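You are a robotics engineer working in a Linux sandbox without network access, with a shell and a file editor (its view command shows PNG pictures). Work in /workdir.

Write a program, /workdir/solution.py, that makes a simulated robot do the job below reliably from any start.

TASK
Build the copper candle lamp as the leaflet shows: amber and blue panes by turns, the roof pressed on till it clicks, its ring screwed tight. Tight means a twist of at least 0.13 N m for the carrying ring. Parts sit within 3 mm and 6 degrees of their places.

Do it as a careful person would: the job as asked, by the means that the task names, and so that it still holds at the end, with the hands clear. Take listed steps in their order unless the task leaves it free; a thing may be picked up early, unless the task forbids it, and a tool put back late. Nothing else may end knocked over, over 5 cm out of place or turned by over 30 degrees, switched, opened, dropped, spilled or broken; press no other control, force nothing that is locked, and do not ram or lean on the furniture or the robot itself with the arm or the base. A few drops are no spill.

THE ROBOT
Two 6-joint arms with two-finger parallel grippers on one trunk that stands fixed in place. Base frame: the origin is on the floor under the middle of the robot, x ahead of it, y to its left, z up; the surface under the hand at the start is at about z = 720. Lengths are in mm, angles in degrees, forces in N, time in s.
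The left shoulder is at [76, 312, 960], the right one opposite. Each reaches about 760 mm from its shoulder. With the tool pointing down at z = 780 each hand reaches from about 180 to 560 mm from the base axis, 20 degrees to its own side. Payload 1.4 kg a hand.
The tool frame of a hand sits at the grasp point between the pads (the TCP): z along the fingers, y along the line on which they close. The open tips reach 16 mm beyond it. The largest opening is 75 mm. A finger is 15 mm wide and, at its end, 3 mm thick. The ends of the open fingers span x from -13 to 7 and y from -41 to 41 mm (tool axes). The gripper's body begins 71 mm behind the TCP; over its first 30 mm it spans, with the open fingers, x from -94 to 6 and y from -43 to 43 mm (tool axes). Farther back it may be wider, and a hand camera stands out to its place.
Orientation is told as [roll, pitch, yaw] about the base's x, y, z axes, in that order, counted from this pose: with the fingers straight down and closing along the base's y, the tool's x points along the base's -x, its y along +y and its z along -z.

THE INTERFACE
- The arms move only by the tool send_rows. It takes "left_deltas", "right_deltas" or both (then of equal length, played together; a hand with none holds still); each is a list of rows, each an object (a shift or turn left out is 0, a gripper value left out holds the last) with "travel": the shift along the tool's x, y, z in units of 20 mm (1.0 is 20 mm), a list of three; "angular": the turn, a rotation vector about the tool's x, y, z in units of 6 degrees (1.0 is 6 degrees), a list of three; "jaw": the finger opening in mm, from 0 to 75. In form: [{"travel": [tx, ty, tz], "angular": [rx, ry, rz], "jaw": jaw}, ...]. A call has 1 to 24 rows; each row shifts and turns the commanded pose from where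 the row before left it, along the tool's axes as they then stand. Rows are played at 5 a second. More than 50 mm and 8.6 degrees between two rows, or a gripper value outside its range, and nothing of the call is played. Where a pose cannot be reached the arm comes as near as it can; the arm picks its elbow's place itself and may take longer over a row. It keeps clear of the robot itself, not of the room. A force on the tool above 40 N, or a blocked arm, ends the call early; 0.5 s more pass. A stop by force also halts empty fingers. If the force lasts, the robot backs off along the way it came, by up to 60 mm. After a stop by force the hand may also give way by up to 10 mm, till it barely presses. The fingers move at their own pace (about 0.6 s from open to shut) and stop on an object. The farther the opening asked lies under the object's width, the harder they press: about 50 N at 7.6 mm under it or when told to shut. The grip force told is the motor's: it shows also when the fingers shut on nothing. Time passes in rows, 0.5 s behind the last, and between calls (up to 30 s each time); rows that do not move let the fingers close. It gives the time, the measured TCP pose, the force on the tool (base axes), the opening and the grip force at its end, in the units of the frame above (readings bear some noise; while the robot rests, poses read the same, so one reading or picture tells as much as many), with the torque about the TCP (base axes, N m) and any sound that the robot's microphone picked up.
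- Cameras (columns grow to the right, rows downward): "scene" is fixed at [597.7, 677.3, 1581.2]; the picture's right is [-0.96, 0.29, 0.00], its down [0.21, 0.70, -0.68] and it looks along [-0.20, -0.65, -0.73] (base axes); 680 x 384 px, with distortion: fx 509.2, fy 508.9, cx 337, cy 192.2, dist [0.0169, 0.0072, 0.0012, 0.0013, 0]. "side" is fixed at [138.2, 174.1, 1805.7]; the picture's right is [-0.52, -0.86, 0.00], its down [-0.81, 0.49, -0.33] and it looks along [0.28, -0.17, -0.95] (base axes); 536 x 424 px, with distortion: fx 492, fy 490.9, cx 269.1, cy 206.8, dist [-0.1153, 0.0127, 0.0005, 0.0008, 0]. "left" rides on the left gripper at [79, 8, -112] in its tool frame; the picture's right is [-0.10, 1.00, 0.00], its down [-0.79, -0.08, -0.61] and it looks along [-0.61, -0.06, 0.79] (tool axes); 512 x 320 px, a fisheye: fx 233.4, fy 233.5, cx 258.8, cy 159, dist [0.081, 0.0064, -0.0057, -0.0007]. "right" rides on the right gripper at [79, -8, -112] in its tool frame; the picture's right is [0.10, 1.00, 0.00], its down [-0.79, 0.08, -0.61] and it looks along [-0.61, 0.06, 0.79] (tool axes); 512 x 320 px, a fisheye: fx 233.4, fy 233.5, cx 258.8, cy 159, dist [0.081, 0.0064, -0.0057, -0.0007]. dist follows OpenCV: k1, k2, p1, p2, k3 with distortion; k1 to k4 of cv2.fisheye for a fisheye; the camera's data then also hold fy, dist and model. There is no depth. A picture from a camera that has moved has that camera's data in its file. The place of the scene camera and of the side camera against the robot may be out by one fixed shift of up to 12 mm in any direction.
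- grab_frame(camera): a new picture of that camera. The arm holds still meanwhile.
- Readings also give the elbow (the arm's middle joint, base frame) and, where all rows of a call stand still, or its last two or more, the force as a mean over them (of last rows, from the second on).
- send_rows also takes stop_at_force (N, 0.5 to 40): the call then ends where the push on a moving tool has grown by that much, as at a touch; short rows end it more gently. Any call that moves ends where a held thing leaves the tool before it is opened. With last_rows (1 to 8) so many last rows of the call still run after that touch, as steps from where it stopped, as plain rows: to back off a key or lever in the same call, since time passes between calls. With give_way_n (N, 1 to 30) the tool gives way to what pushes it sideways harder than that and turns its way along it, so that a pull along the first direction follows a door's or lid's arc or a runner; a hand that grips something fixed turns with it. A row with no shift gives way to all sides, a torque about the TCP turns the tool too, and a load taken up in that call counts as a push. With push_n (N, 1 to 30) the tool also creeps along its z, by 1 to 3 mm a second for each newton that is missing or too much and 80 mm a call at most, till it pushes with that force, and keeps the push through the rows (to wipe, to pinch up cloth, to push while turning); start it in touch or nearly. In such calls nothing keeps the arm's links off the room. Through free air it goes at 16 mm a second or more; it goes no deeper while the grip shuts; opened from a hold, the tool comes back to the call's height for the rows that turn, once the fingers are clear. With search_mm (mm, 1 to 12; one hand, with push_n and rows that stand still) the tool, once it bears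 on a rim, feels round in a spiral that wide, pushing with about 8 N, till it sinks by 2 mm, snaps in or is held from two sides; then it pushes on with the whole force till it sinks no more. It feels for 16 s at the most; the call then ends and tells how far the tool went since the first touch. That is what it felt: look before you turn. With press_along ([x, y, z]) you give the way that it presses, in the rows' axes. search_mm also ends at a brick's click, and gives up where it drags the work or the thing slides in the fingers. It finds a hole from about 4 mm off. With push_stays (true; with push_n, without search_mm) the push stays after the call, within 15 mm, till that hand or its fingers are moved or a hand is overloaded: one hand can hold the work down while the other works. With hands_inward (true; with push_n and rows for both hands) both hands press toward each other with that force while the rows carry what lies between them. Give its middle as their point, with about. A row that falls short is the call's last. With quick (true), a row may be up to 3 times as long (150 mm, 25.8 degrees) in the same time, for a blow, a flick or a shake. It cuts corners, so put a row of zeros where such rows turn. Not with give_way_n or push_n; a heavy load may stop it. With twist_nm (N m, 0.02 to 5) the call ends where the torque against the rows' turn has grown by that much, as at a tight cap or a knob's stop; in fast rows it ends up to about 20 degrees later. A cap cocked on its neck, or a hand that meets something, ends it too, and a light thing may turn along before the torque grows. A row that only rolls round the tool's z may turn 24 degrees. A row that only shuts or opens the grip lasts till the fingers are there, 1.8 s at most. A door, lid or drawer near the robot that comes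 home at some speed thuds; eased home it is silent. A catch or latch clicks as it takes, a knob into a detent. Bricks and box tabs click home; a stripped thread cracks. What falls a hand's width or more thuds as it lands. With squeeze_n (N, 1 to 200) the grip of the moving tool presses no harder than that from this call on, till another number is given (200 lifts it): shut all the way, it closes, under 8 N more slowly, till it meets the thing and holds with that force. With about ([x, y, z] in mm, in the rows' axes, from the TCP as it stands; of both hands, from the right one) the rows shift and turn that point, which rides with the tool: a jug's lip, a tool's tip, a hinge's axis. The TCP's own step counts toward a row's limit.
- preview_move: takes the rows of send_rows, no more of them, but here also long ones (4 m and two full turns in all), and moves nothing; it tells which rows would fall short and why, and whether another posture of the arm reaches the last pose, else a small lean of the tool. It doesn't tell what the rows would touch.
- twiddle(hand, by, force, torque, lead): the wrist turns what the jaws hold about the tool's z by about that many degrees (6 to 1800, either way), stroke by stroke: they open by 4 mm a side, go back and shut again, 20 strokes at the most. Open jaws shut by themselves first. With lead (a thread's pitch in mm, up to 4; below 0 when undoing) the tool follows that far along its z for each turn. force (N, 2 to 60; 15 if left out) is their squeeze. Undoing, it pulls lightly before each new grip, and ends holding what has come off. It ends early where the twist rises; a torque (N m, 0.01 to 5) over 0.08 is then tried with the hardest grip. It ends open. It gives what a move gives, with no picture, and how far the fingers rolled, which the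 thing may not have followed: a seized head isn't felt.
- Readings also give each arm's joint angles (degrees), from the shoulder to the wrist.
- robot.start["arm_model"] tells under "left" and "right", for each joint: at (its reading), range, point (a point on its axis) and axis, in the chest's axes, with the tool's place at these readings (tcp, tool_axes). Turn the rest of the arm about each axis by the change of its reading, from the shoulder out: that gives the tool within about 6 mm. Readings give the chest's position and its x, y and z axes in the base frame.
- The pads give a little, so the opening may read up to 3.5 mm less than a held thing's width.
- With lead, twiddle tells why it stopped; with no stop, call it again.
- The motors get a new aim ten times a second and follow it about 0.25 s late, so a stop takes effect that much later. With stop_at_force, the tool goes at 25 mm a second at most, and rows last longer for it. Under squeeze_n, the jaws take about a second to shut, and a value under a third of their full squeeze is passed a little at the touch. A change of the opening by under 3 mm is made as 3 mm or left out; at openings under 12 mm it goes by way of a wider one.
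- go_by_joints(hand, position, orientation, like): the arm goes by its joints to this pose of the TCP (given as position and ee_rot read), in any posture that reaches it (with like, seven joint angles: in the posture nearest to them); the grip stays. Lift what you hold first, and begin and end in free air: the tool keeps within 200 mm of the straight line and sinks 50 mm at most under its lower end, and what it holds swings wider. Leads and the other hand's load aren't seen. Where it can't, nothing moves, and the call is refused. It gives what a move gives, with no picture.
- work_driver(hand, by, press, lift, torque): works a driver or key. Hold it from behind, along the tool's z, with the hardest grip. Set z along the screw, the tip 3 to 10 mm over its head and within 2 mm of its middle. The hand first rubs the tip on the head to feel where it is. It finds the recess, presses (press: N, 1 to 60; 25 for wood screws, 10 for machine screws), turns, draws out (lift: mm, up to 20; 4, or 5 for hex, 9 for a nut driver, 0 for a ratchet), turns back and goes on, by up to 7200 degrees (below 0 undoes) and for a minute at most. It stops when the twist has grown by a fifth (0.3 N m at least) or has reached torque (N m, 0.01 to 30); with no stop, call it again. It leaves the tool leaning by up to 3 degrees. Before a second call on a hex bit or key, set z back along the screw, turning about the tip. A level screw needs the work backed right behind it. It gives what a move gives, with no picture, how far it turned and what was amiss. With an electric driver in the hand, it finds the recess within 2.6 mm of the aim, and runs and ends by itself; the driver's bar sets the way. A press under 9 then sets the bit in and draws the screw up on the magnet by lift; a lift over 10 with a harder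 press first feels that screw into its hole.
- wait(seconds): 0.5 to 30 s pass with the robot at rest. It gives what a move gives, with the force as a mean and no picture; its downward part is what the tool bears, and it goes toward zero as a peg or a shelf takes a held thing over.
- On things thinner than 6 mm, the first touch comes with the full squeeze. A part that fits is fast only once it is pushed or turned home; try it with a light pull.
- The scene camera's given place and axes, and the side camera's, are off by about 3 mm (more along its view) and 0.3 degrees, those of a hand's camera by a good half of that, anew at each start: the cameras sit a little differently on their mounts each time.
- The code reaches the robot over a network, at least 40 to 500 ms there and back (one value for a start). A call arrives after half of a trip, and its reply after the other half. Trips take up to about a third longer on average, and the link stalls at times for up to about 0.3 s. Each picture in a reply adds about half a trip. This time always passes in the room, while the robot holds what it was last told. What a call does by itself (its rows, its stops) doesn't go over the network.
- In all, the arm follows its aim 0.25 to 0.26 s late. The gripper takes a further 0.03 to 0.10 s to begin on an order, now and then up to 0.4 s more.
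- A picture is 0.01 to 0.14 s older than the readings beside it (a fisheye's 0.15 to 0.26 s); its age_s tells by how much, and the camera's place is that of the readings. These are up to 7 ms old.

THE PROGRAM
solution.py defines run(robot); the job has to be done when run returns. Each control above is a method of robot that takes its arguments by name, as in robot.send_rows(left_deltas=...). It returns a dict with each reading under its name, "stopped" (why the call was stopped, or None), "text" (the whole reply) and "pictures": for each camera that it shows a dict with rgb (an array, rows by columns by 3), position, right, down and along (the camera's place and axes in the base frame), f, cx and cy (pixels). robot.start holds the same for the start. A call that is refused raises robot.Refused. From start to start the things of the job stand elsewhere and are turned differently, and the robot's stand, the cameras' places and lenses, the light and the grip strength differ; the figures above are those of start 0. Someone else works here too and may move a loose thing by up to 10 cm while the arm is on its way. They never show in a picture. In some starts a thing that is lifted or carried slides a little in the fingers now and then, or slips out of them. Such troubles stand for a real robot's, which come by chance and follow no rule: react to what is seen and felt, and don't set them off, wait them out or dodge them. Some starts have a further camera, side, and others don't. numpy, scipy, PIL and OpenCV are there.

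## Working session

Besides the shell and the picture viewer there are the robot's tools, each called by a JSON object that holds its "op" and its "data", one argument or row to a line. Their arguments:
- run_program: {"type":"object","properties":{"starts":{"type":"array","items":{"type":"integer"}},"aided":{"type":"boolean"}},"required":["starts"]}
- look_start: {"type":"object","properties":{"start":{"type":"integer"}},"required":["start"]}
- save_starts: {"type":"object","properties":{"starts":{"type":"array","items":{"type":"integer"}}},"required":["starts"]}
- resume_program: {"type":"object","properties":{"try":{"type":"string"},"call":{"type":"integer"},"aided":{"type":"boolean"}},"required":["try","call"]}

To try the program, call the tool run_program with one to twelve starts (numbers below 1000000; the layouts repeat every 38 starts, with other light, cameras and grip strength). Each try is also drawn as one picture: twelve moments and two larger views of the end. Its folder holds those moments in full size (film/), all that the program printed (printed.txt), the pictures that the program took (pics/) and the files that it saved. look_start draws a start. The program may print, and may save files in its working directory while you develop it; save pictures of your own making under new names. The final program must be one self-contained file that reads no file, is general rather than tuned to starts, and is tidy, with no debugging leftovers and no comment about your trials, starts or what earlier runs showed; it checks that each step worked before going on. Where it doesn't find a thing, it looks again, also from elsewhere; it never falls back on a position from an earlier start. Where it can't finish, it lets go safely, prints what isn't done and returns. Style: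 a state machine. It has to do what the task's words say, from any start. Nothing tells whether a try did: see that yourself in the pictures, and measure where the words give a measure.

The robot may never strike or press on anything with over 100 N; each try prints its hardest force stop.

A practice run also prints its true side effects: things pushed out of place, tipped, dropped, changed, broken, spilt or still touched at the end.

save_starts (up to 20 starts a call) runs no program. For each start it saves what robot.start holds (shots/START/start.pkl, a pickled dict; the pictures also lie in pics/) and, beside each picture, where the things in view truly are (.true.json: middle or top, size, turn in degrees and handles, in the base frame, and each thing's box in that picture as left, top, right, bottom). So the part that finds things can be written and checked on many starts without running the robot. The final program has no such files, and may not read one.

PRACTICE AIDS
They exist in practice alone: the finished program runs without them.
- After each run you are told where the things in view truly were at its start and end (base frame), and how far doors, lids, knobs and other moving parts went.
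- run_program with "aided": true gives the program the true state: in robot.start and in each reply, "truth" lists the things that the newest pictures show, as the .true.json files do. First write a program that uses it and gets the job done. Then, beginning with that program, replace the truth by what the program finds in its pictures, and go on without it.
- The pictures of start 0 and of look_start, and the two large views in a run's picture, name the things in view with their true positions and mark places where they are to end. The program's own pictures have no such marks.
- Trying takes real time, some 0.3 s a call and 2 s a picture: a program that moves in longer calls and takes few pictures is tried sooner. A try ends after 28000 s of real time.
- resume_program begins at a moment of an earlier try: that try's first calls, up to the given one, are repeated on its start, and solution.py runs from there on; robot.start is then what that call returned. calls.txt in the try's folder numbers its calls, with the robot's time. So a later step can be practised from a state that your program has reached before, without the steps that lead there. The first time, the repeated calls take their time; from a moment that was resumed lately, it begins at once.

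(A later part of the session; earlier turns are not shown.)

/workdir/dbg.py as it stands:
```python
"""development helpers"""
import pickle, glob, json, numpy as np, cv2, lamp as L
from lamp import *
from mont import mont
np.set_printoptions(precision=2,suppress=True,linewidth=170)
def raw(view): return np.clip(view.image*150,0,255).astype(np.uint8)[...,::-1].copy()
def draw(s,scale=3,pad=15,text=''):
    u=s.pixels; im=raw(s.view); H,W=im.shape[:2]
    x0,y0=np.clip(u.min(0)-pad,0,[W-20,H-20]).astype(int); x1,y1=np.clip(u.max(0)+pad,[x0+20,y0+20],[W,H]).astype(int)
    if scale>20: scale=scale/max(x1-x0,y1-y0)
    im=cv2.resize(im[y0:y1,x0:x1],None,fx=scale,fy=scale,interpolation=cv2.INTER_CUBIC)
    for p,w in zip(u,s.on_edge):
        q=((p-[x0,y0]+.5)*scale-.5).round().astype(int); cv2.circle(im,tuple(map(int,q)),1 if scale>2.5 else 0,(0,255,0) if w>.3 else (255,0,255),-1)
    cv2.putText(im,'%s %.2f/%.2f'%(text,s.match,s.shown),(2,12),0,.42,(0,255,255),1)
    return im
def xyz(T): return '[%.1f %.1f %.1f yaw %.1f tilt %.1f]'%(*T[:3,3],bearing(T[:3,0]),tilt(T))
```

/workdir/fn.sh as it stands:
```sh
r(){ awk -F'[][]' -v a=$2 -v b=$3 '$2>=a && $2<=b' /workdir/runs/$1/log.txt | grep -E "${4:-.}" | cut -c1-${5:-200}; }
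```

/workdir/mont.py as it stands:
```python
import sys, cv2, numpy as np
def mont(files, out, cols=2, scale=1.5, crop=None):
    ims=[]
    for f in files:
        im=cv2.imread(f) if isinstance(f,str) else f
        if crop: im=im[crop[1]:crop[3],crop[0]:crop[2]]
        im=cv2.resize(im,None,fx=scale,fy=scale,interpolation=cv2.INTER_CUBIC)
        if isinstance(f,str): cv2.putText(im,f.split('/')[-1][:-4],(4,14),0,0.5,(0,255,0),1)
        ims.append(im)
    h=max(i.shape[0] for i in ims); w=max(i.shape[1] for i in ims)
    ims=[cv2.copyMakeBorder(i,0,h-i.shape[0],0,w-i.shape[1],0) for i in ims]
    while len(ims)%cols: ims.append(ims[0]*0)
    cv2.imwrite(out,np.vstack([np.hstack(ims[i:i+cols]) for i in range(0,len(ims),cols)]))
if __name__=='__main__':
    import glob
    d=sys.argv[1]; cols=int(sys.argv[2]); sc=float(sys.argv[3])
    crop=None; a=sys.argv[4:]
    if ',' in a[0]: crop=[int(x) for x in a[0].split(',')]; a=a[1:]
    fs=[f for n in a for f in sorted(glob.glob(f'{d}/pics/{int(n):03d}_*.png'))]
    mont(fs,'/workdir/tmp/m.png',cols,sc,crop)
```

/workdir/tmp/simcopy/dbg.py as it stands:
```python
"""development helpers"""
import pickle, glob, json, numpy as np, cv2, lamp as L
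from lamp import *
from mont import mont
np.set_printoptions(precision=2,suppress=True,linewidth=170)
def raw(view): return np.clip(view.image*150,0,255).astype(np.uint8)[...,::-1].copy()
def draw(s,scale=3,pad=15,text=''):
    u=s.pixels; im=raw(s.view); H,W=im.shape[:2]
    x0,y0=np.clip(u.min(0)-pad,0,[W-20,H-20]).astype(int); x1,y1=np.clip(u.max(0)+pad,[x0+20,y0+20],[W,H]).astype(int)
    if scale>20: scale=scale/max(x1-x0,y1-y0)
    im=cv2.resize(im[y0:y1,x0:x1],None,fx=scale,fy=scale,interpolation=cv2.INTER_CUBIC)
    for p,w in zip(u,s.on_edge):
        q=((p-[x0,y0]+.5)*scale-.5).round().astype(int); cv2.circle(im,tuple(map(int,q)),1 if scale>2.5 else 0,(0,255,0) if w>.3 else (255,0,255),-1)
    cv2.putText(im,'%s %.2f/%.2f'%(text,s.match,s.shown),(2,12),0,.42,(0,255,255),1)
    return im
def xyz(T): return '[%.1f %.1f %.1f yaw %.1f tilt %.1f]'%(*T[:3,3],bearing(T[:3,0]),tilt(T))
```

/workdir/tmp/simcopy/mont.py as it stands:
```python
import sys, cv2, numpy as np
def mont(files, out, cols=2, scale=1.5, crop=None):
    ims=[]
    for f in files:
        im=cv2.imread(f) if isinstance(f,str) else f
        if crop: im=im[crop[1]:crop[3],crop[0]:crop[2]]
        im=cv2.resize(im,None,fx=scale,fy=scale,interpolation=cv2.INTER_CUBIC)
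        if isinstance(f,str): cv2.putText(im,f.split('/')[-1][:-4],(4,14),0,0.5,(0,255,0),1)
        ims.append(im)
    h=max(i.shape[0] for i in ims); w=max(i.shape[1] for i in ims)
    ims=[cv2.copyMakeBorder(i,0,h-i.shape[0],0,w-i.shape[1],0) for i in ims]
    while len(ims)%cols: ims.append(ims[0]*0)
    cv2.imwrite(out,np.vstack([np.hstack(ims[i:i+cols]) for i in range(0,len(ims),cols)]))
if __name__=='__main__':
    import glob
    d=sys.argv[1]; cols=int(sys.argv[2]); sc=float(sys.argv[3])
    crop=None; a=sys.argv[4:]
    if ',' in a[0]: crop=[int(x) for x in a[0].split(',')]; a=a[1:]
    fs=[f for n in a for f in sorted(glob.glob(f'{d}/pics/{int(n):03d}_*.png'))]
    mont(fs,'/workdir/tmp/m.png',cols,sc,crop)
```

```bash
cd /workdir; . ./fn.sh; r 080_start21 0 43 "cand|FOUND|truth" 200 | head -30;  r 080_start21 118 165 "see|cand|FOUND|Setback|pick" 200 | head -50; cat src/c_*.py | head -330
```

```text
[43] cand roof 20 [(0.72, 0.87, 568, -232, 0), (0.52, 0.89, 569, -230, 0), (0.2, 0.78, 565, -229, 0)]
[43] cand rack 20 [(0.57, 0.87, 513, 212, 0), (0.29, 0.62, 463, 213, 0), (0.22, 0.57, 563, 208, 0)]
[43] cand holder 20 [(0.6, 0.89, 390, -125, 0), (0.26, 0.58, 394, -150, 96), (0.14, 0.85, 390, -125, 0)]
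[43] cand ring 20 [(0.36, 0.76, 437, -217, 102), (0.1, 0.23, 444, -216, 102), (0.09, 0.29, 442, -226, 0)]
[43] cand candle 20 [(0.39, 0.83, 397, 69, 0), (0.1, 0.26, 393, 425, 0), (0.07, 0.32, 481, 414, 0)]
[118] cand candle 7 [(0.25, 0.69, 398, 73, 0), (0.07, 0.4, 289, 216, 90), (0.05, 0.32, 411, 114, 90)]
[118] FOUND candle [398.8 73.7 722.6 yaw 1.0 tilt 0.2] parent False
[118] STATE choose ['candle'] candle right 0.74 meet=False spot=None t=200
[118] STATE pick ['candle'] candle right 0.73 meet=False spot=None t=200
[121]   see candle 0.39/0.93 [398.3 75.0 719.5 yaw 4.5 tilt 0.0] [401.0, 58.0, 750.0] y53.0 t0
[121] Setback: the candle is not where it was
[121] STATE recover ['candle'] candle right 0.73 meet=False spot=None t=205
[131] cand candle 3 [(0.29, 0.56, 397, 76, 0), (0.08, 0.41, 397, 119, 89), (0.07, 0.46, 390, 77, 89)]
[133] cand candle 4 [(0.29, 0.52, 399, 74, 0), (0.07, 0.37, 384, 63, 90), (0.05, 0.2, 387, 117, 90)]
[135] cand candle 5 [(0.28, 0.63, 398, 73, 0), (0.06, 0.37, 384, 63, 90), (0.04, 0.4, 276, 0, 0)]
[138] cand candle 6 [(0.31, 0.63, 398, 73, 0), (0.12, 0.67, 388, 77, 89), (0.06, 0.27, 364, 92, 89)]
[138] FOUND candle [399.0 73.5 721.8 yaw -12.0 tilt 0.1] parent False
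[138] STATE choose ['candle'] candle right 0.73 meet=False spot=None t=236
[138] STATE pick ['candle'] candle right 0.68 meet=False spot=None t=236
[141]   see candle 0.44/1.00 [401.1 71.9 721.0 yaw -11.1 tilt 0.1] [401.0, 58.0, 750.0] y53.0 t0
[141] Setback: the candle is not where it was
[141] STATE recover ['candle'] candle right 0.68 meet=False spot=None t=240
[151] cand candle 3 [(0.31, 0.7, 400, 70, 0), (0.22, 0.45, 278, -3, 89), (0.17, 0.44, 273, 13, 90)]
[151] FOUND candle [400.6 70.8 720.0 yaw 0.7 tilt 0.1] parent False
[151] STATE choose ['candle'] candle right 0.68 meet=False spot=None t=257
[151] STATE pick ['candle'] candle left 0.61 meet=False spot=None t=257
[155]   see candle 0.78/1.00 [394.9 70.4 721.9 yaw 4.4 tilt 0.3] [401.0, 58.0, 750.0] y53.0 t0
[157]   see candle 0.76/0.99 [394.5 69.0 721.8 yaw -0.8 tilt 0.0] [401.0, 58.0, 750.0] y53.0 t0
[159]   see candle 0.74/0.77 [396.0 67.9 719.6 yaw 0.1 tilt 0.2] [401.0, 58.0, 750.0] y53.0 t0
[160] DROP candle 3
[164]   see held candle 0.76/0.92 ('grip', array([18.6,  0.3, 36.6]), 'tilt 0.4') 
[164] STATE put_in ['candle'] candle left 0.61 meet=False spot=None t=277
# ---------------------------------------------------------------- seeing

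EDGE_BIAS = 0.3
ON_TABLE = (0.4, 0.4, 15, 15, 15, 1.6)
FREE = (8, 8, 8, 30, 30, 30)


def sample(image, pixels, border=cv2.BORDER_REPLICATE):
    pixels = pixels.astype(np.float32)
    return cv2.remap(image, pixels[..., 0], pixels[..., 1], cv2.INTER_LINEAR, borderMode=border)


def local_grey(rgb):
    """The colour that the grey table has in each part of a picture."""
    small = cv2.resize(rgb, None, fx=0.25, fy=0.25, interpolation=cv2.INTER_AREA).astype(np.float32) + 1
    top = small.max(2)
    pale = (top > 80) & (top < 245) & (np.ptp(small, axis=2) < 0.35 * top)
    usual = np.median(small[pale], axis=0) if pale.sum() > 200 else np.full(3, 150, np.float32)
    grey = usual
    for tolerance, blur in ((0.2, 14), (0.12, 8), (0.07, 6), (0.05, 5)):
        ratio = np.log(small / grey)
        weight = pale * np.exp(-(np.ptp(ratio, axis=2) / tolerance) ** 2 - (ratio.mean(2) / 0.25) ** 2)
        sums = cv2.GaussianBlur(np.dstack([small * weight[..., None], weight]), (0, 0), blur)
        grey = (sums[..., :3] + 0.02 * grey) / (sums[..., 3:] + 0.02)
    brightness = grey.mean(2, keepdims=True) / usual.mean()
    return cv2.resize(grey * np.clip(brightness, 0.85, 1.25) / brightness, rgb.shape[1::-1])


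class View:
    """A hand camera's picture, scaled so that the grey table is 1 in each colour."""

    def __init__(self, side, picture, calibration, play=0.0):
        self.side, self.calibration = side, calibration
        self.focal = np.array([picture["f"], picture["fy"]])
        self.middle = np.array([picture["cx"], picture["cy"]])
        self.distortion = picture["dist"]
        self.joints = solve_joints(side, picture_pose(picture) @ inverse(calibration.given_mount[side]))
        self.joints[0] -= play
        self.image = picture["rgb"].astype(np.float32) / local_grey(picture["rgb"])
        self.unhidden = 1 - cv2.dilate(cv2.medianBlur(gripper_black(self.image), 5), np.ones((3, 3)))

    @property
    def tool(self):
        return self.calibration.tool(self.side, self.joints)

    @property
    def camera(self):
        return self.tool @ self.calibration.mount(self.side)

    def pixels(self, local):
        """Where points given in the camera's own frame show in the picture."""
        radius = np.hypot(local[..., 0], local[..., 1]) + 1e-9
        angle = np.minimum(np.arctan2(radius, local[..., 2]), 1.4)
        bent = angle * (1 + angle ** 2 * np.polyval(self.distortion[::-1], angle ** 2))
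        return local[..., :2] * (bent / radius)[..., None] * self.focal + self.middle

    def without(self, things):
        """The same view, with the places where these things show counted as hidden."""
        mask, to_camera = np.zeros(self.unhidden.shape, np.uint8), inverse(self.camera)
        for thing in things:
            for piece in thing.shape.pieces:
                hull = cv2.convexHull(self.pixels(apply(to_camera @ thing.pose, piece)).astype(np.float32))
                cv2.fillConvexPoly(mask, np.round(hull).astype(np.int32), 1)
        view = copy.copy(self)
        view.unhidden = self.unhidden * (1 - cv2.dilate(mask, np.ones((5, 5))))
        return view

    def shown(self, pixels):
        """How far pixels lie in the picture and clear of the gripper."""
        return sample(self.unhidden, pixels.reshape(-1, 1, 2), cv2.BORDER_CONSTANT)[:, 0]


def silhouette(pieces, step=2.5, focal=466.0):
    """Points on the outline of convex pieces (camera frame), and the outline's direction there."""
    axis = unit(np.vstack(pieces).mean(0))
    right = unit(np.cross([0, 1, 0], axis))
    facing = np.array([right, np.cross(axis, right), axis]).T

    def flatten(points):
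        local = points @ facing
        return np.clip(focal * local[:, :2] / np.maximum(local[:, 2:], 5), -1200, 1200)

    flats = [flatten(piece) for piece in pieces]
    corner = np.vstack(flats).min(0) - 8
    mask = np.zeros((np.vstack(flats).max(0) + 9 - corner).astype(int)[::-1], np.uint8)
    starts, ends = [], []
    for piece, flat in zip(pieces, flats):
        order = cv2.convexHull(flat.astype(np.float32), returnPoints=False)[:, 0]
        cv2.fillConvexPoly(mask, np.round((flat[order] - corner) * 16).astype(np.int32), 1, shift=4)
        starts.append(piece[order])
        ends.append(piece[np.roll(order, -1)])
    starts, ends = np.vstack(starts), np.vstack(ends)
    sides = flatten(ends) - flatten(starts)
    run = np.r_[0, np.cumsum(np.linalg.norm(sides, axis=1))]
    marks = np.arange(step, run[-1], 2 * step)
    side = np.searchsorted(run, marks) - 1
    share = ((marks - run[side]) / np.diff(run)[side])[:, None]
    points = starts[side] + share * (ends - starts)[side]
    outward = unit(sides[side])[:, ::-1] * [1, -1]
    outer = np.ones(len(points), bool)
    for away in (2, 5):
        column, row = np.round(flatten(points) + away * outward - corner).astype(int).T
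        outer &= mask[row, column] == 0
    return points[outer], unit(ends - starts)[side][outer]


def nearest_edges(view, shape, pixels, normals, reach):
    """Offsets along the normals to where the shape's colour ends, and how distinct those edges are."""
    offsets = np.arange(-reach - 2.5, reach + 2.6, 0.5)
    line = pixels[:, None] + offsets[:, None] * normals[:, None]
    along = (normals[:, ::-1] * [1, -1])[:, None]
    profile = (2 * sample(view.image, line) + sample(view.image, line + along) + sample(view.image, line - along)) / 4
    share = shape.edge_colour(profile)
    slope = np.linalg.norm(profile[:, 6:-4] - profile[:, 4:-6], axis=2)
    offsets = offsets[5:-5]
    score = slope * np.clip(share[:, 1:-9] - share[:, 10:], shape.any_edge, 1) * (1 - gripper_black(profile[:, 10:]))
    score *= np.exp(-0.5 * (offsets / (0.9 * reach)) ** 2)
    rows, peak = np.arange(len(pixels))[:, None], score.argmax(1)
    for _ in range(3):
        peak = np.clip(peak, 1, len(offsets) - 2)
        before, at, after = slope[rows, peak[:, None] + [-1, 0, 1]].T
        summit = offsets[peak] + 0.5 * np.clip(0.5 * (before - after) / np.minimum(before - 2 * at + after, -1e-6), -1, 1)
        peak = peak + np.argmax([before, at, after], axis=0) - 1
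    return summit + EDGE_BIAS, ramp(score.max(1), 0.01, 0.04)


class Sighting:
    """A shape's pose, fitted to its outline in one view, starting from a guess.

    spread tells how sure the guess is: turns about and shifts along the given axes, or else upright ones through its middle.
    support counts the outline's points that lie on an edge, match is their share of the visible ones,
    and shown is the share of the outline that is visible.
    """

    def __init__(self, view, shape, guess, spread, reaches=(6, 4, 3, 2, 2), axes=None):
        self.view, self.shape, self.pose = view, shape, guess
        self.match = self.shown = self.support = 0.0
        axes = shift(*apply(guess, shape.centre)) if axes is None else axes
        both = np.kron(np.eye(2), axes[:3, :3])
        prior = both @ np.diag(np.array(spread, float) ** -2) @ both.T
        self.covariance = np.linalg.inv(prior)
        camera, centre, change = view.camera, axes[:3, 3], np.zeros(6)
        for reach in reaches:
            local = inverse(camera) @ self.pose
            points, ways = silhouette([apply(local, piece) for piece in shape.pieces])
            if len(points) < 8:
                return
            pixels = view.pixels(points)
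            flow = np.stack([view.pixels(points + step) - pixels for step in np.eye(3) * 0.01], axis=2) * 100
            normals = unit(np.einsum("nij,nj->ni", flow, ways))[:, ::-1] * [1, -1]
            offsets, distinct = nearest_edges(view, shape, pixels, normals, reach)
            shown = view.shown(pixels + 3 * normals) * view.shown(pixels - normals)
            push = np.einsum("ni,nij->nj", normals, flow) @ camera[:3, :3].T
            slope = np.c_[np.cross(apply(camera, points) - centre - change[3:], push) * np.pi / 180, push]
            step = np.zeros(6)
            for scale in np.maximum(0.5, reach / np.array([2, 4, 6, 8])):
                weight = distinct * shown / (1 + ((offsets - slope @ step) / scale) ** 2) ** 2 / max(scale, 0.7) ** 2
                information = slope.T @ (slope * weight[:, None]) + prior
                step = np.linalg.solve(information, slope.T @ (weight * offsets) - prior @ change)
            change += step
            self.pose = shift(*change[3:]) @ turn_about(centre, change[:3]) @ guess
        self.covariance = np.linalg.inv(information)
        on_edge = distinct * shown * (np.abs(offsets - slope @ step) < 1)
        self.shown, self.support = shown.mean(), on_edge.sum()
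        self.match = self.support / (shown.sum() + 5)


def colour_field(views, colour, front=0):
    """A function that tells, for rows of points, in what share of the views each has a colour.

    What shows against the floor before the table's front does not count.
    """
    maps = [(view, view.camera, np.dstack([colour(view.image) * view.unhidden, view.unhidden])) for view in views]

    def field(points):
        sums = 0
        for view, camera, image in maps:
            eye, rays = camera[:3, 3], points - camera[:3, 3]
            behind = eye[0] + rays[..., :1] * (TABLE - eye[2]) / np.minimum(rays[..., 2:], -1)
            sums = sums + sample(image, view.pixels(rays @ camera[:3, :3]), cv2.BORDER_CONSTANT) * (behind > front)
        return (sums[..., 0] + 0.05) / (sums[..., 1] + 0.2)
    return field


def propose(field, shape, rests, low, high, step, count, allowed=None):
    """The resting poses between two corners of the table that best fill a shape with its colour."""
    pad, layer_height, layers = int(130 / step), 6.0, {}
    xs, ys = (np.arange(a - pad * step, b + pad * step, step) for a, b in zip(low, high))
    floor = np.stack(np.meshgrid(xs, ys, [TABLE], indexing="ij"), axis=-1)[:, :, 0]

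    def filled(points):
        total = 0
        for i, j, k in np.round(points / [step, step, layer_height]).astype(int):
            if k not in layers:
                layers[k] = field(floor + UP * k * layer_height)
            total = total + layers[k][pad + i:len(xs) - pad + i, pad + j:len(ys) - pad + j]
        return total / len(points)

    poses = [shift(*-apply(turn(z=yaw) @ rest, shape.centre)[:2]) @ turn(z=yaw) @ rest
             for rest, period in rests for yaw in range(0, period, 10)]
    scores = np.array([filled(apply(each, shape.core)) - filled(apply(each, shape.halo)) for each in poses])
    spots = floor[pad:-pad, pad:-pad]
    best, which = scores.max(0), scores.argmax(0)
    if allowed:
        best[~allowed(spots.reshape(-1, 3)).reshape(best.shape)] = 0
    found = []
    while len(found) < count and best.max() > 0.08:
        cell = np.unravel_index(best.argmax(), best.shape)
        found.append((best[cell], shift(*spots[cell]) @ poses[which[cell]]))
        best[np.linalg.norm(spots - spots[cell], axis=2) < 20] = 0
    return found


def propose_askew(field, shape, low, high):
    """Like propose, but the best of all poses over the table: random ones are bettered in ever smaller steps."""
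    random = np.random.default_rng(0)
    points = np.vstack([shape.core, shape.halo]) - shape.centre

    def filled(turns, centres):
        placed = points @ turns.transpose(0, 2, 1) + centres[:, None]
        inside, beside = np.split(field(placed), [len(shape.core)], axis=1)
        return inside.mean(1) - beside.mean(1) - ramp(placed[:, :len(shape.core), 2].min(1), TABLE, TABLE - 20)

    centres = random.uniform([*low, TABLE], [*high, TABLE + 130], (20000, 3))
    centres = centres[np.argsort(-field(centres[:, None])[:, 0])[:600]]
    turns, tries = Rotation.random(len(centres), random).as_matrix(), 16
    for step, keep in zip(np.geomspace(14, 0.5, 40), np.geomspace(600, 12, 40).astype(int)):
        noise = random.normal(0, step, (len(centres), tries, 6)) * np.linspace(0, 1, tries)[:, None]
        changes = Rotation.from_rotvec(2.5 * noise[..., :3].reshape(-1, 3), degrees=True).as_matrix()
        turns, centres = changes @ turns.repeat(tries, 0), (centres[:, None] + noise[..., 3:]).reshape(-1, 3)
        scores = filled(turns, centres)
        best = np.arange(0, len(scores), tries) + scores.reshape(-1, tries).argmax(1)
        best = best[np.argsort(-scores[best])[:keep]]
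        turns, centres, scores = turns[best], centres[best], scores[best]
    return scores[0], pose(turns[0], centres[0]) @ shift(*-shape.centre)
```

```bash
cd /workdir; cat tiles.py; cat pic.py; for r in runs/0[5-8]*_start*; do n=$(grep -c "candle is not where" $r/printed.txt 2>/dev/null); [ "$n" != "0" ] && [ -n "$n" ] && echo "$r $n layout $(( ${r##*start} % 38 ))"; done
```

```text
"""tiles.py RUN cols n1 n2 ... (call numbers; a-b ranges) [name filter] -> tmp/m.png"""
import sys,pickle,cv2,numpy as np,glob
run=sorted(glob.glob('/workdir/runs/'+sys.argv[1]+'*'))[0]; cols=int(sys.argv[2]); want=set(); flt=''
for a in sys.argv[3:]:
    if not a[0].isdigit(): flt=a
    elif '-' in a: x,y=a.split('-'); want|=set(range(int(x),int(y)+1))
    else: want.add(int(a))
T=[cv2.imdecode(b,1) for n,t,b in pickle.load(open(run+'/tiles.pkl','rb')) if n in want and flt in t]
H=max(t.shape[0] for t in T); W=max(t.shape[1] for t in T); M=np.zeros((H*((len(T)+cols-1)//cols),W*min(cols,len(T)),3),np.uint8)
for i,t in enumerate(T): M[i//cols*H:][:t.shape[0],i%cols*W:][:,:t.shape[1]]=t
cv2.imwrite('/workdir/tmp/m.png',M); print(M.shape)
"""pic.py RUN cols scale [x0,y0,x1,y1] calls... -> tmp/m.png (raw pictures by call number)"""
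import sys,pickle,glob,cv2,numpy as np
from mont import mont
run=sorted(glob.glob('/workdir/runs/'+sys.argv[1]+'*'))[0]; a=sys.argv[4:]; crop=None
if ',' in a[0]: crop=[int(x) for x in a[0].split(',')]; a=a[1:]
log=pickle.load(open(run+'/log.pkl','rb')); first=0
try: first=int(open(run+'/first.txt').read())
except Exception: pass
ims=[]
for n in a:
    n=str(next(i for i in range(int(n),int(n)+99) if log[i-first][0]=='grab_frame')); name,k,o=log[int(n)-first]; im=o['pictures'][k['camera']]['rgb'][...,::-1].copy()
    if crop: im=im[crop[1]:crop[3],crop[0]:crop[2]].copy()
    cv2.putText(im,n,(2,10),0,.35,(0,255,0),1); ims.append(im)
mont(ims,'/workdir/tmp/m.png',int(sys.argv[2]),float(sys.argv[3]))
runs/052_start121 2 layout 7
runs/053_start123 2 layout 9
runs/053_start128 2 layout 14
runs/059_start165 1 layout 13
runs/062_start162 1 layout 10
runs/071_start188 1 layout 36
runs/071_start190 2 layout 0
```

```bash
cd /workdir; python pic.py 080_start21 2 1.25 77 99 121 141 155 157
```

```text
(no output)
```

View /workdir/tmp/m.png

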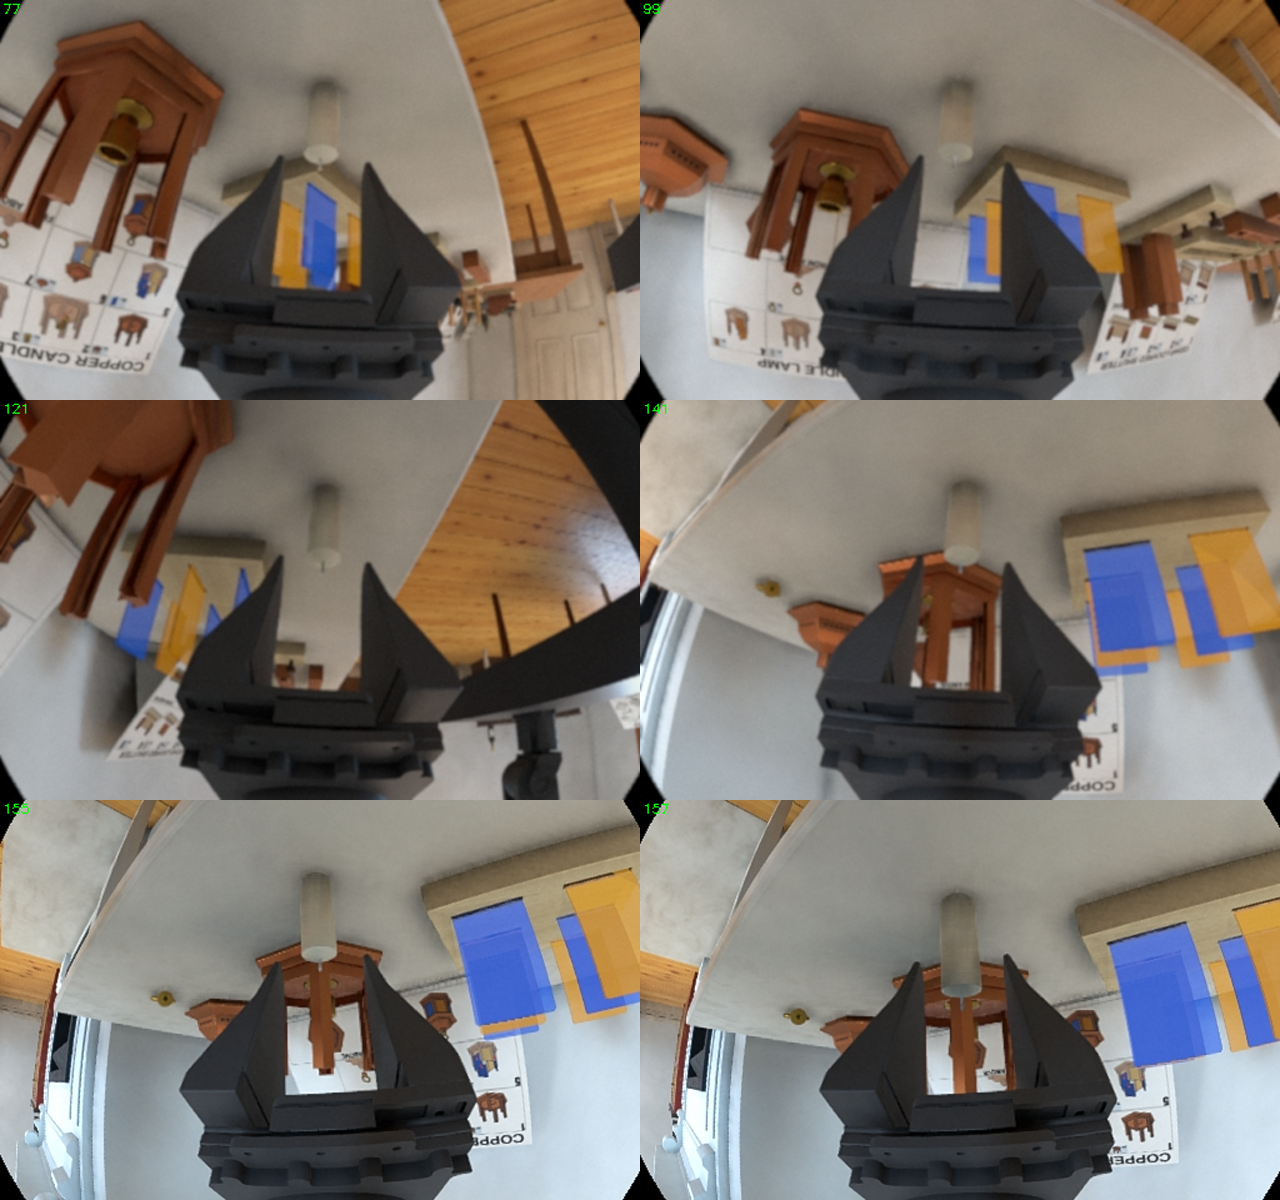

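```bash
cd /workdir; sed -n 1,200p proxy.py; grep -n "CANDLE" src/b_*.py; grep -n -A12 "^def wax\|^def ivory\|^def cream" src/*.py | head -60
```

```text
from dbg import *
import traceback, builtins, os, functools, time
LOG=None; P=None; TILES=[]
def log(*a):
    global LOG
    if LOG is None: LOG=open('log.txt','w')
    builtins.print('[%d]'%(P.n if P else 0),*a,file=LOG,flush=True)
L.print=log
class Proxy:
    """counts calls, keeps replies"""
    def __init__(s,robot,first=0):
        global P; P=s
        s.r=robot; s.start=robot.start; s.Refused=robot.Refused; s.n=first; s.log=[('start',{},robot.start)]; s.truth={}
        s.note(robot.start)
    def note(s,o):
        new={}
        for t in o.get('truth') or []: new.setdefault(t['name'],[]).append(t)
        s.truth.update(new)
    def __getattr__(s,name):
        if name.startswith('__'): raise AttributeError(name)
        f=getattr(s.r,name)
        def call(**k):
            o=f(**k); s.n+=1; s.log.append((name,k,o)); s.note(o)
            if o.get('stopped'): log('  STOP',o['stopped'][:170])
            snd=[l for l in o['text'].split('\n') if 'sound' in l.lower() or 'microphone' in l.lower() or 'heard' in l.lower()]
            if snd: log('  SOUND',snd)
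            return o
        return call
    def save(s): pickle.dump(s.log,open('log.pkl','wb')); pickle.dump(TILES,open('tiles.pkl','wb'))
class Pk(pickle.Pickler):
    def persistent_id(s,o):
        if isinstance(o,Shape):
            for k,v in {**SHAPES,'roofed':ROOFED_FRAME}.items():
                if v is o: return k
        if isinstance(o,Proxy): return 'robot'
class Up(pickle.Unpickler):
    def persistent_load(s,k): return P if k=='robot' else {**SHAPES,'roofed':ROOFED_FRAME}[k]
def snapshot(job,tag,extra=None):
    rep=job.reply; job.reply={k:v for k,v in rep.items() if k!='pictures'}
    try: Pk(open('snap_%s.pkl'%tag,'wb')).dump((job,P.n,extra))
    except Exception as e: log('no snapshot',e)
    job.reply=rep
def restore(path):
    job,n,extra=Up(open(path,'rb')).load()
    if P: P.n=n; open('first.txt','w').write(str(n))
    return job,extra
NAMES={'frame':'copper frame','roof':'copper roof','holder':'candle holder','candle':'short candle','ring':'carrying ring'}
def true(name):
    t=P.truth.get(NAMES.get(name,name))
    return '%s y%s t%s'%(t[0]['centre'],t[0]['yaw'],t[0]['tilt']) if t else ''
def after(cls,name,f):
    if not hasattr(cls,name): return
    g=getattr(cls,name)
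    @functools.wraps(g)
    def w(*a,**k):
        r=g(*a,**k); f(r,*a,**k); return r
    setattr(cls,name,w)
LAST=[None]
after(Sighting,'__init__',lambda r,s,*a,**k: LAST.__setitem__(0,s))
def keep(s,text):
    if s is not None and hasattr(s,'pixels'): TILES.append((P.n,text,cv2.imencode('.png',draw(s,330,text='%d %s'%(P.n,text)))[1]))
def sighted(name):
    g=getattr(Scout,name)
    def w(sc,view,what,*a,**k):
        nm=what if isinstance(what,str) else 'held '+what.held_name
        s=None
        try: s=g(sc,view,what,*a,**k); return s
        finally:
            s=s or LAST[0]; keep(s,nm)
            log('  see',nm,'%.2f/%.2f'%(s.match,s.shown),xyz(s.pose) if isinstance(what,str) else ('grip',apply(inverse(what.pose)@s.pose,s.shape.centre).round(1),'tilt %.1f'%tilt(s.pose)),true(what) if isinstance(what,str) else '')
    setattr(Scout,name,w)
sighted('sight'); sighted('sight_held')
after(Scout,'candidates',lambda r,s,v,name,*a: log('cand',name,len(v),[(round(float(x),2),round(float(b.match),2),*map(int,b.pose[:2,3]),int(tilt(b.pose))) for x,b in r[:3]]))
after(Arm,'jaws',lambda r,a,o,*b,**k: log('  jaws',a.side,round(o),'->',r,'N',a.reading('grasp_force')))
def truerel(name):
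    f=P.truth.get('copper frame'); t=P.truth.get(NAMES.get(name,name.rsplit(' ',1)[0]))
    if not f or not t: return ''
    f=f[0]; t=min(t,key=lambda t:np.linalg.norm(np.subtract(t['centre'],f['centre'])[:2])-t['centre'][2]*('pane' in name))
    return '%s z%s t%s ft%s'%(np.subtract(t['centre'],f['centre'])[:2],t['foot_top_z'][0]-720,t['tilt'],f['tilt'])
def rel(job,arm):
    T=inverse(job.things['frame'].pose)@arm.held.pose; return T
def plantext(p):
    if p.arm is None: return 'none'
    return '%s %s %.2f meet=%s spot=%s'%(p.name,p.arm.side,p.rating,p.meeting is not None,xyz(p.spot) if p.spot is not None else None)
def before(cls,name,f):
    g=getattr(cls,name)
    @functools.wraps(g)
    def w(*a,**k):
        f(*a,**k); return g(*a,**k)
    setattr(cls,name,w)
SNAPS=[True]
def entering(name):
    def f(j):
        log('STATE',name,j.left[:1],plantext(j.plan),'t=%.0f'%j.reply.get('clock',0))
        if SNAPS[0] and P and name in ('choose','put_in','press_roof','screw','recover'): snapshot(j,'%s%d'%(name,P.n),name)
    return f
for nm in 'survey choose slide_frame move_part pick hand_over put_in press_roof screw recover withdraw report'.split(): before(Job,nm,entering(nm))
after(Worker,'turn_ring',lambda r,w,arm,h,angle: log('  stroke',arm.side,angle,'tight',r,'ring',xyz(w.things['ring'].place),'frame',xyz(w.frame.pose),'true',true('ring'),true('frame')))
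after(Arm,'twist',lambda r,a,*b,**k: log('  twist',b[1:],'gone %.1f'%r,a.reading('force'),a.reading('ft_torque')))
after(Arm,'press',lambda r,a,*b,**k: log('  press',b,k,a.reading('force'),a.job.reply.get('heard'),[l for l in a.job.reply['text'].split('\n') if 'felt' in l or 'sank' in l or 'first touch' in l][:1]))
after(Worker,'watch',lambda r,j,arm,*a,**k: log('  rel',xyz(rel(j,arm)),'F',arm.reading('force'),'lag',(arm.pose-arm.aim)[:3,3].round(1),'true',truerel(arm.held_name)))
def guarded(robot,f):
    p=Proxy(robot)
    try: f(p)
    except Exception: log(traceback.format_exc(limit=-4)); builtins.print(traceback.format_exc(limit=-1))
    p.save()
115:HOLDER_HEIGHT, CANDLE_HEIGHT, KNOB_TOP, STUD_TOP = 46.0, 56.0, 82.6, 91.0
118:HOLDER_SEAT, CANDLE_SEAT, PANE_SEAT, ROOF_SEAT, RING_SEAT, THREAD_START = 13.0, 41.0, 20.0, 111.0, 195.0, 198.0
120:PANE_FLIP, CANDLE_FLIP = (turn_about((0, 0, height / 2), (180, 0, 0)) for height in (PANE_HEIGHT, CANDLE_HEIGHT))
157:    return Shape(wax, [lathed((11, 0), (11, CANDLE_HEIGHT))], [cylinder(11, 0, 61)], [(STANDING, 1), (lying, 180)], core, halo)
186:FRAME, ROOF, HOLDER, CANDLE, RING = frame_shape(), roof_shape(), holder_shape(), candle_shape(), ring_shape()
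206:SHAPES = {"frame": FRAME, "roof": ROOF, "holder": HOLDER, "candle": CANDLE, "ring": RING, "rack": RACK,
src/b_shapes.py:18:def wax(image):
src/b_shapes.py-19-    red, green, blue_ = np.moveaxis(image, -1, 0) + 0.02
src/b_shapes.py-20-    yellow = np.log((red + 2 * green) / (3 * blue_))
src/b_shapes.py-21-    likeness = ramp(yellow, 0.015, 0.1) + ramp(green, 1.06, 1.25) * ramp(yellow, -0.02, 0.03)
src/b_shapes.py-22-    return np.minimum(likeness, 1) * ramp(yellow, 0.36, 0.26) * ramp(green, 0.5, 0.65) * ramp(red / green, 1.3, 1.2)
src/b_shapes.py-23-
src/b_shapes.py-24-
src/b_shapes.py:25:def wax_or_white(image):
src/b_shapes.py-26-    _, saturation, value = hue_saturation_value(image)
src/b_shapes.py-27-    return 0.6 * wax(image) + 0.4 * ramp(saturation, 0.4, 0.25) * ramp(value, 0.4, 1.3)
src/b_shapes.py-28-
src/b_shapes.py-29-
src/b_shapes.py-30-def warmth(image):
src/b_shapes.py-31-    return np.log((image[..., 0] + 0.03) / (image[..., 2] + 0.03))
src/b_shapes.py-32-
src/b_shapes.py-33-
src/b_shapes.py-34-def amber(image):
src/b_shapes.py-35-    """A pane is deep yellow while it stands and pale orange when it lies."""
src/b_shapes.py-36-    warm = warmth(image)
src/b_shapes.py-37-    yellow = warmth(image[..., [1, 1, 2]]) / np.maximum(warm, 0.1)
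```

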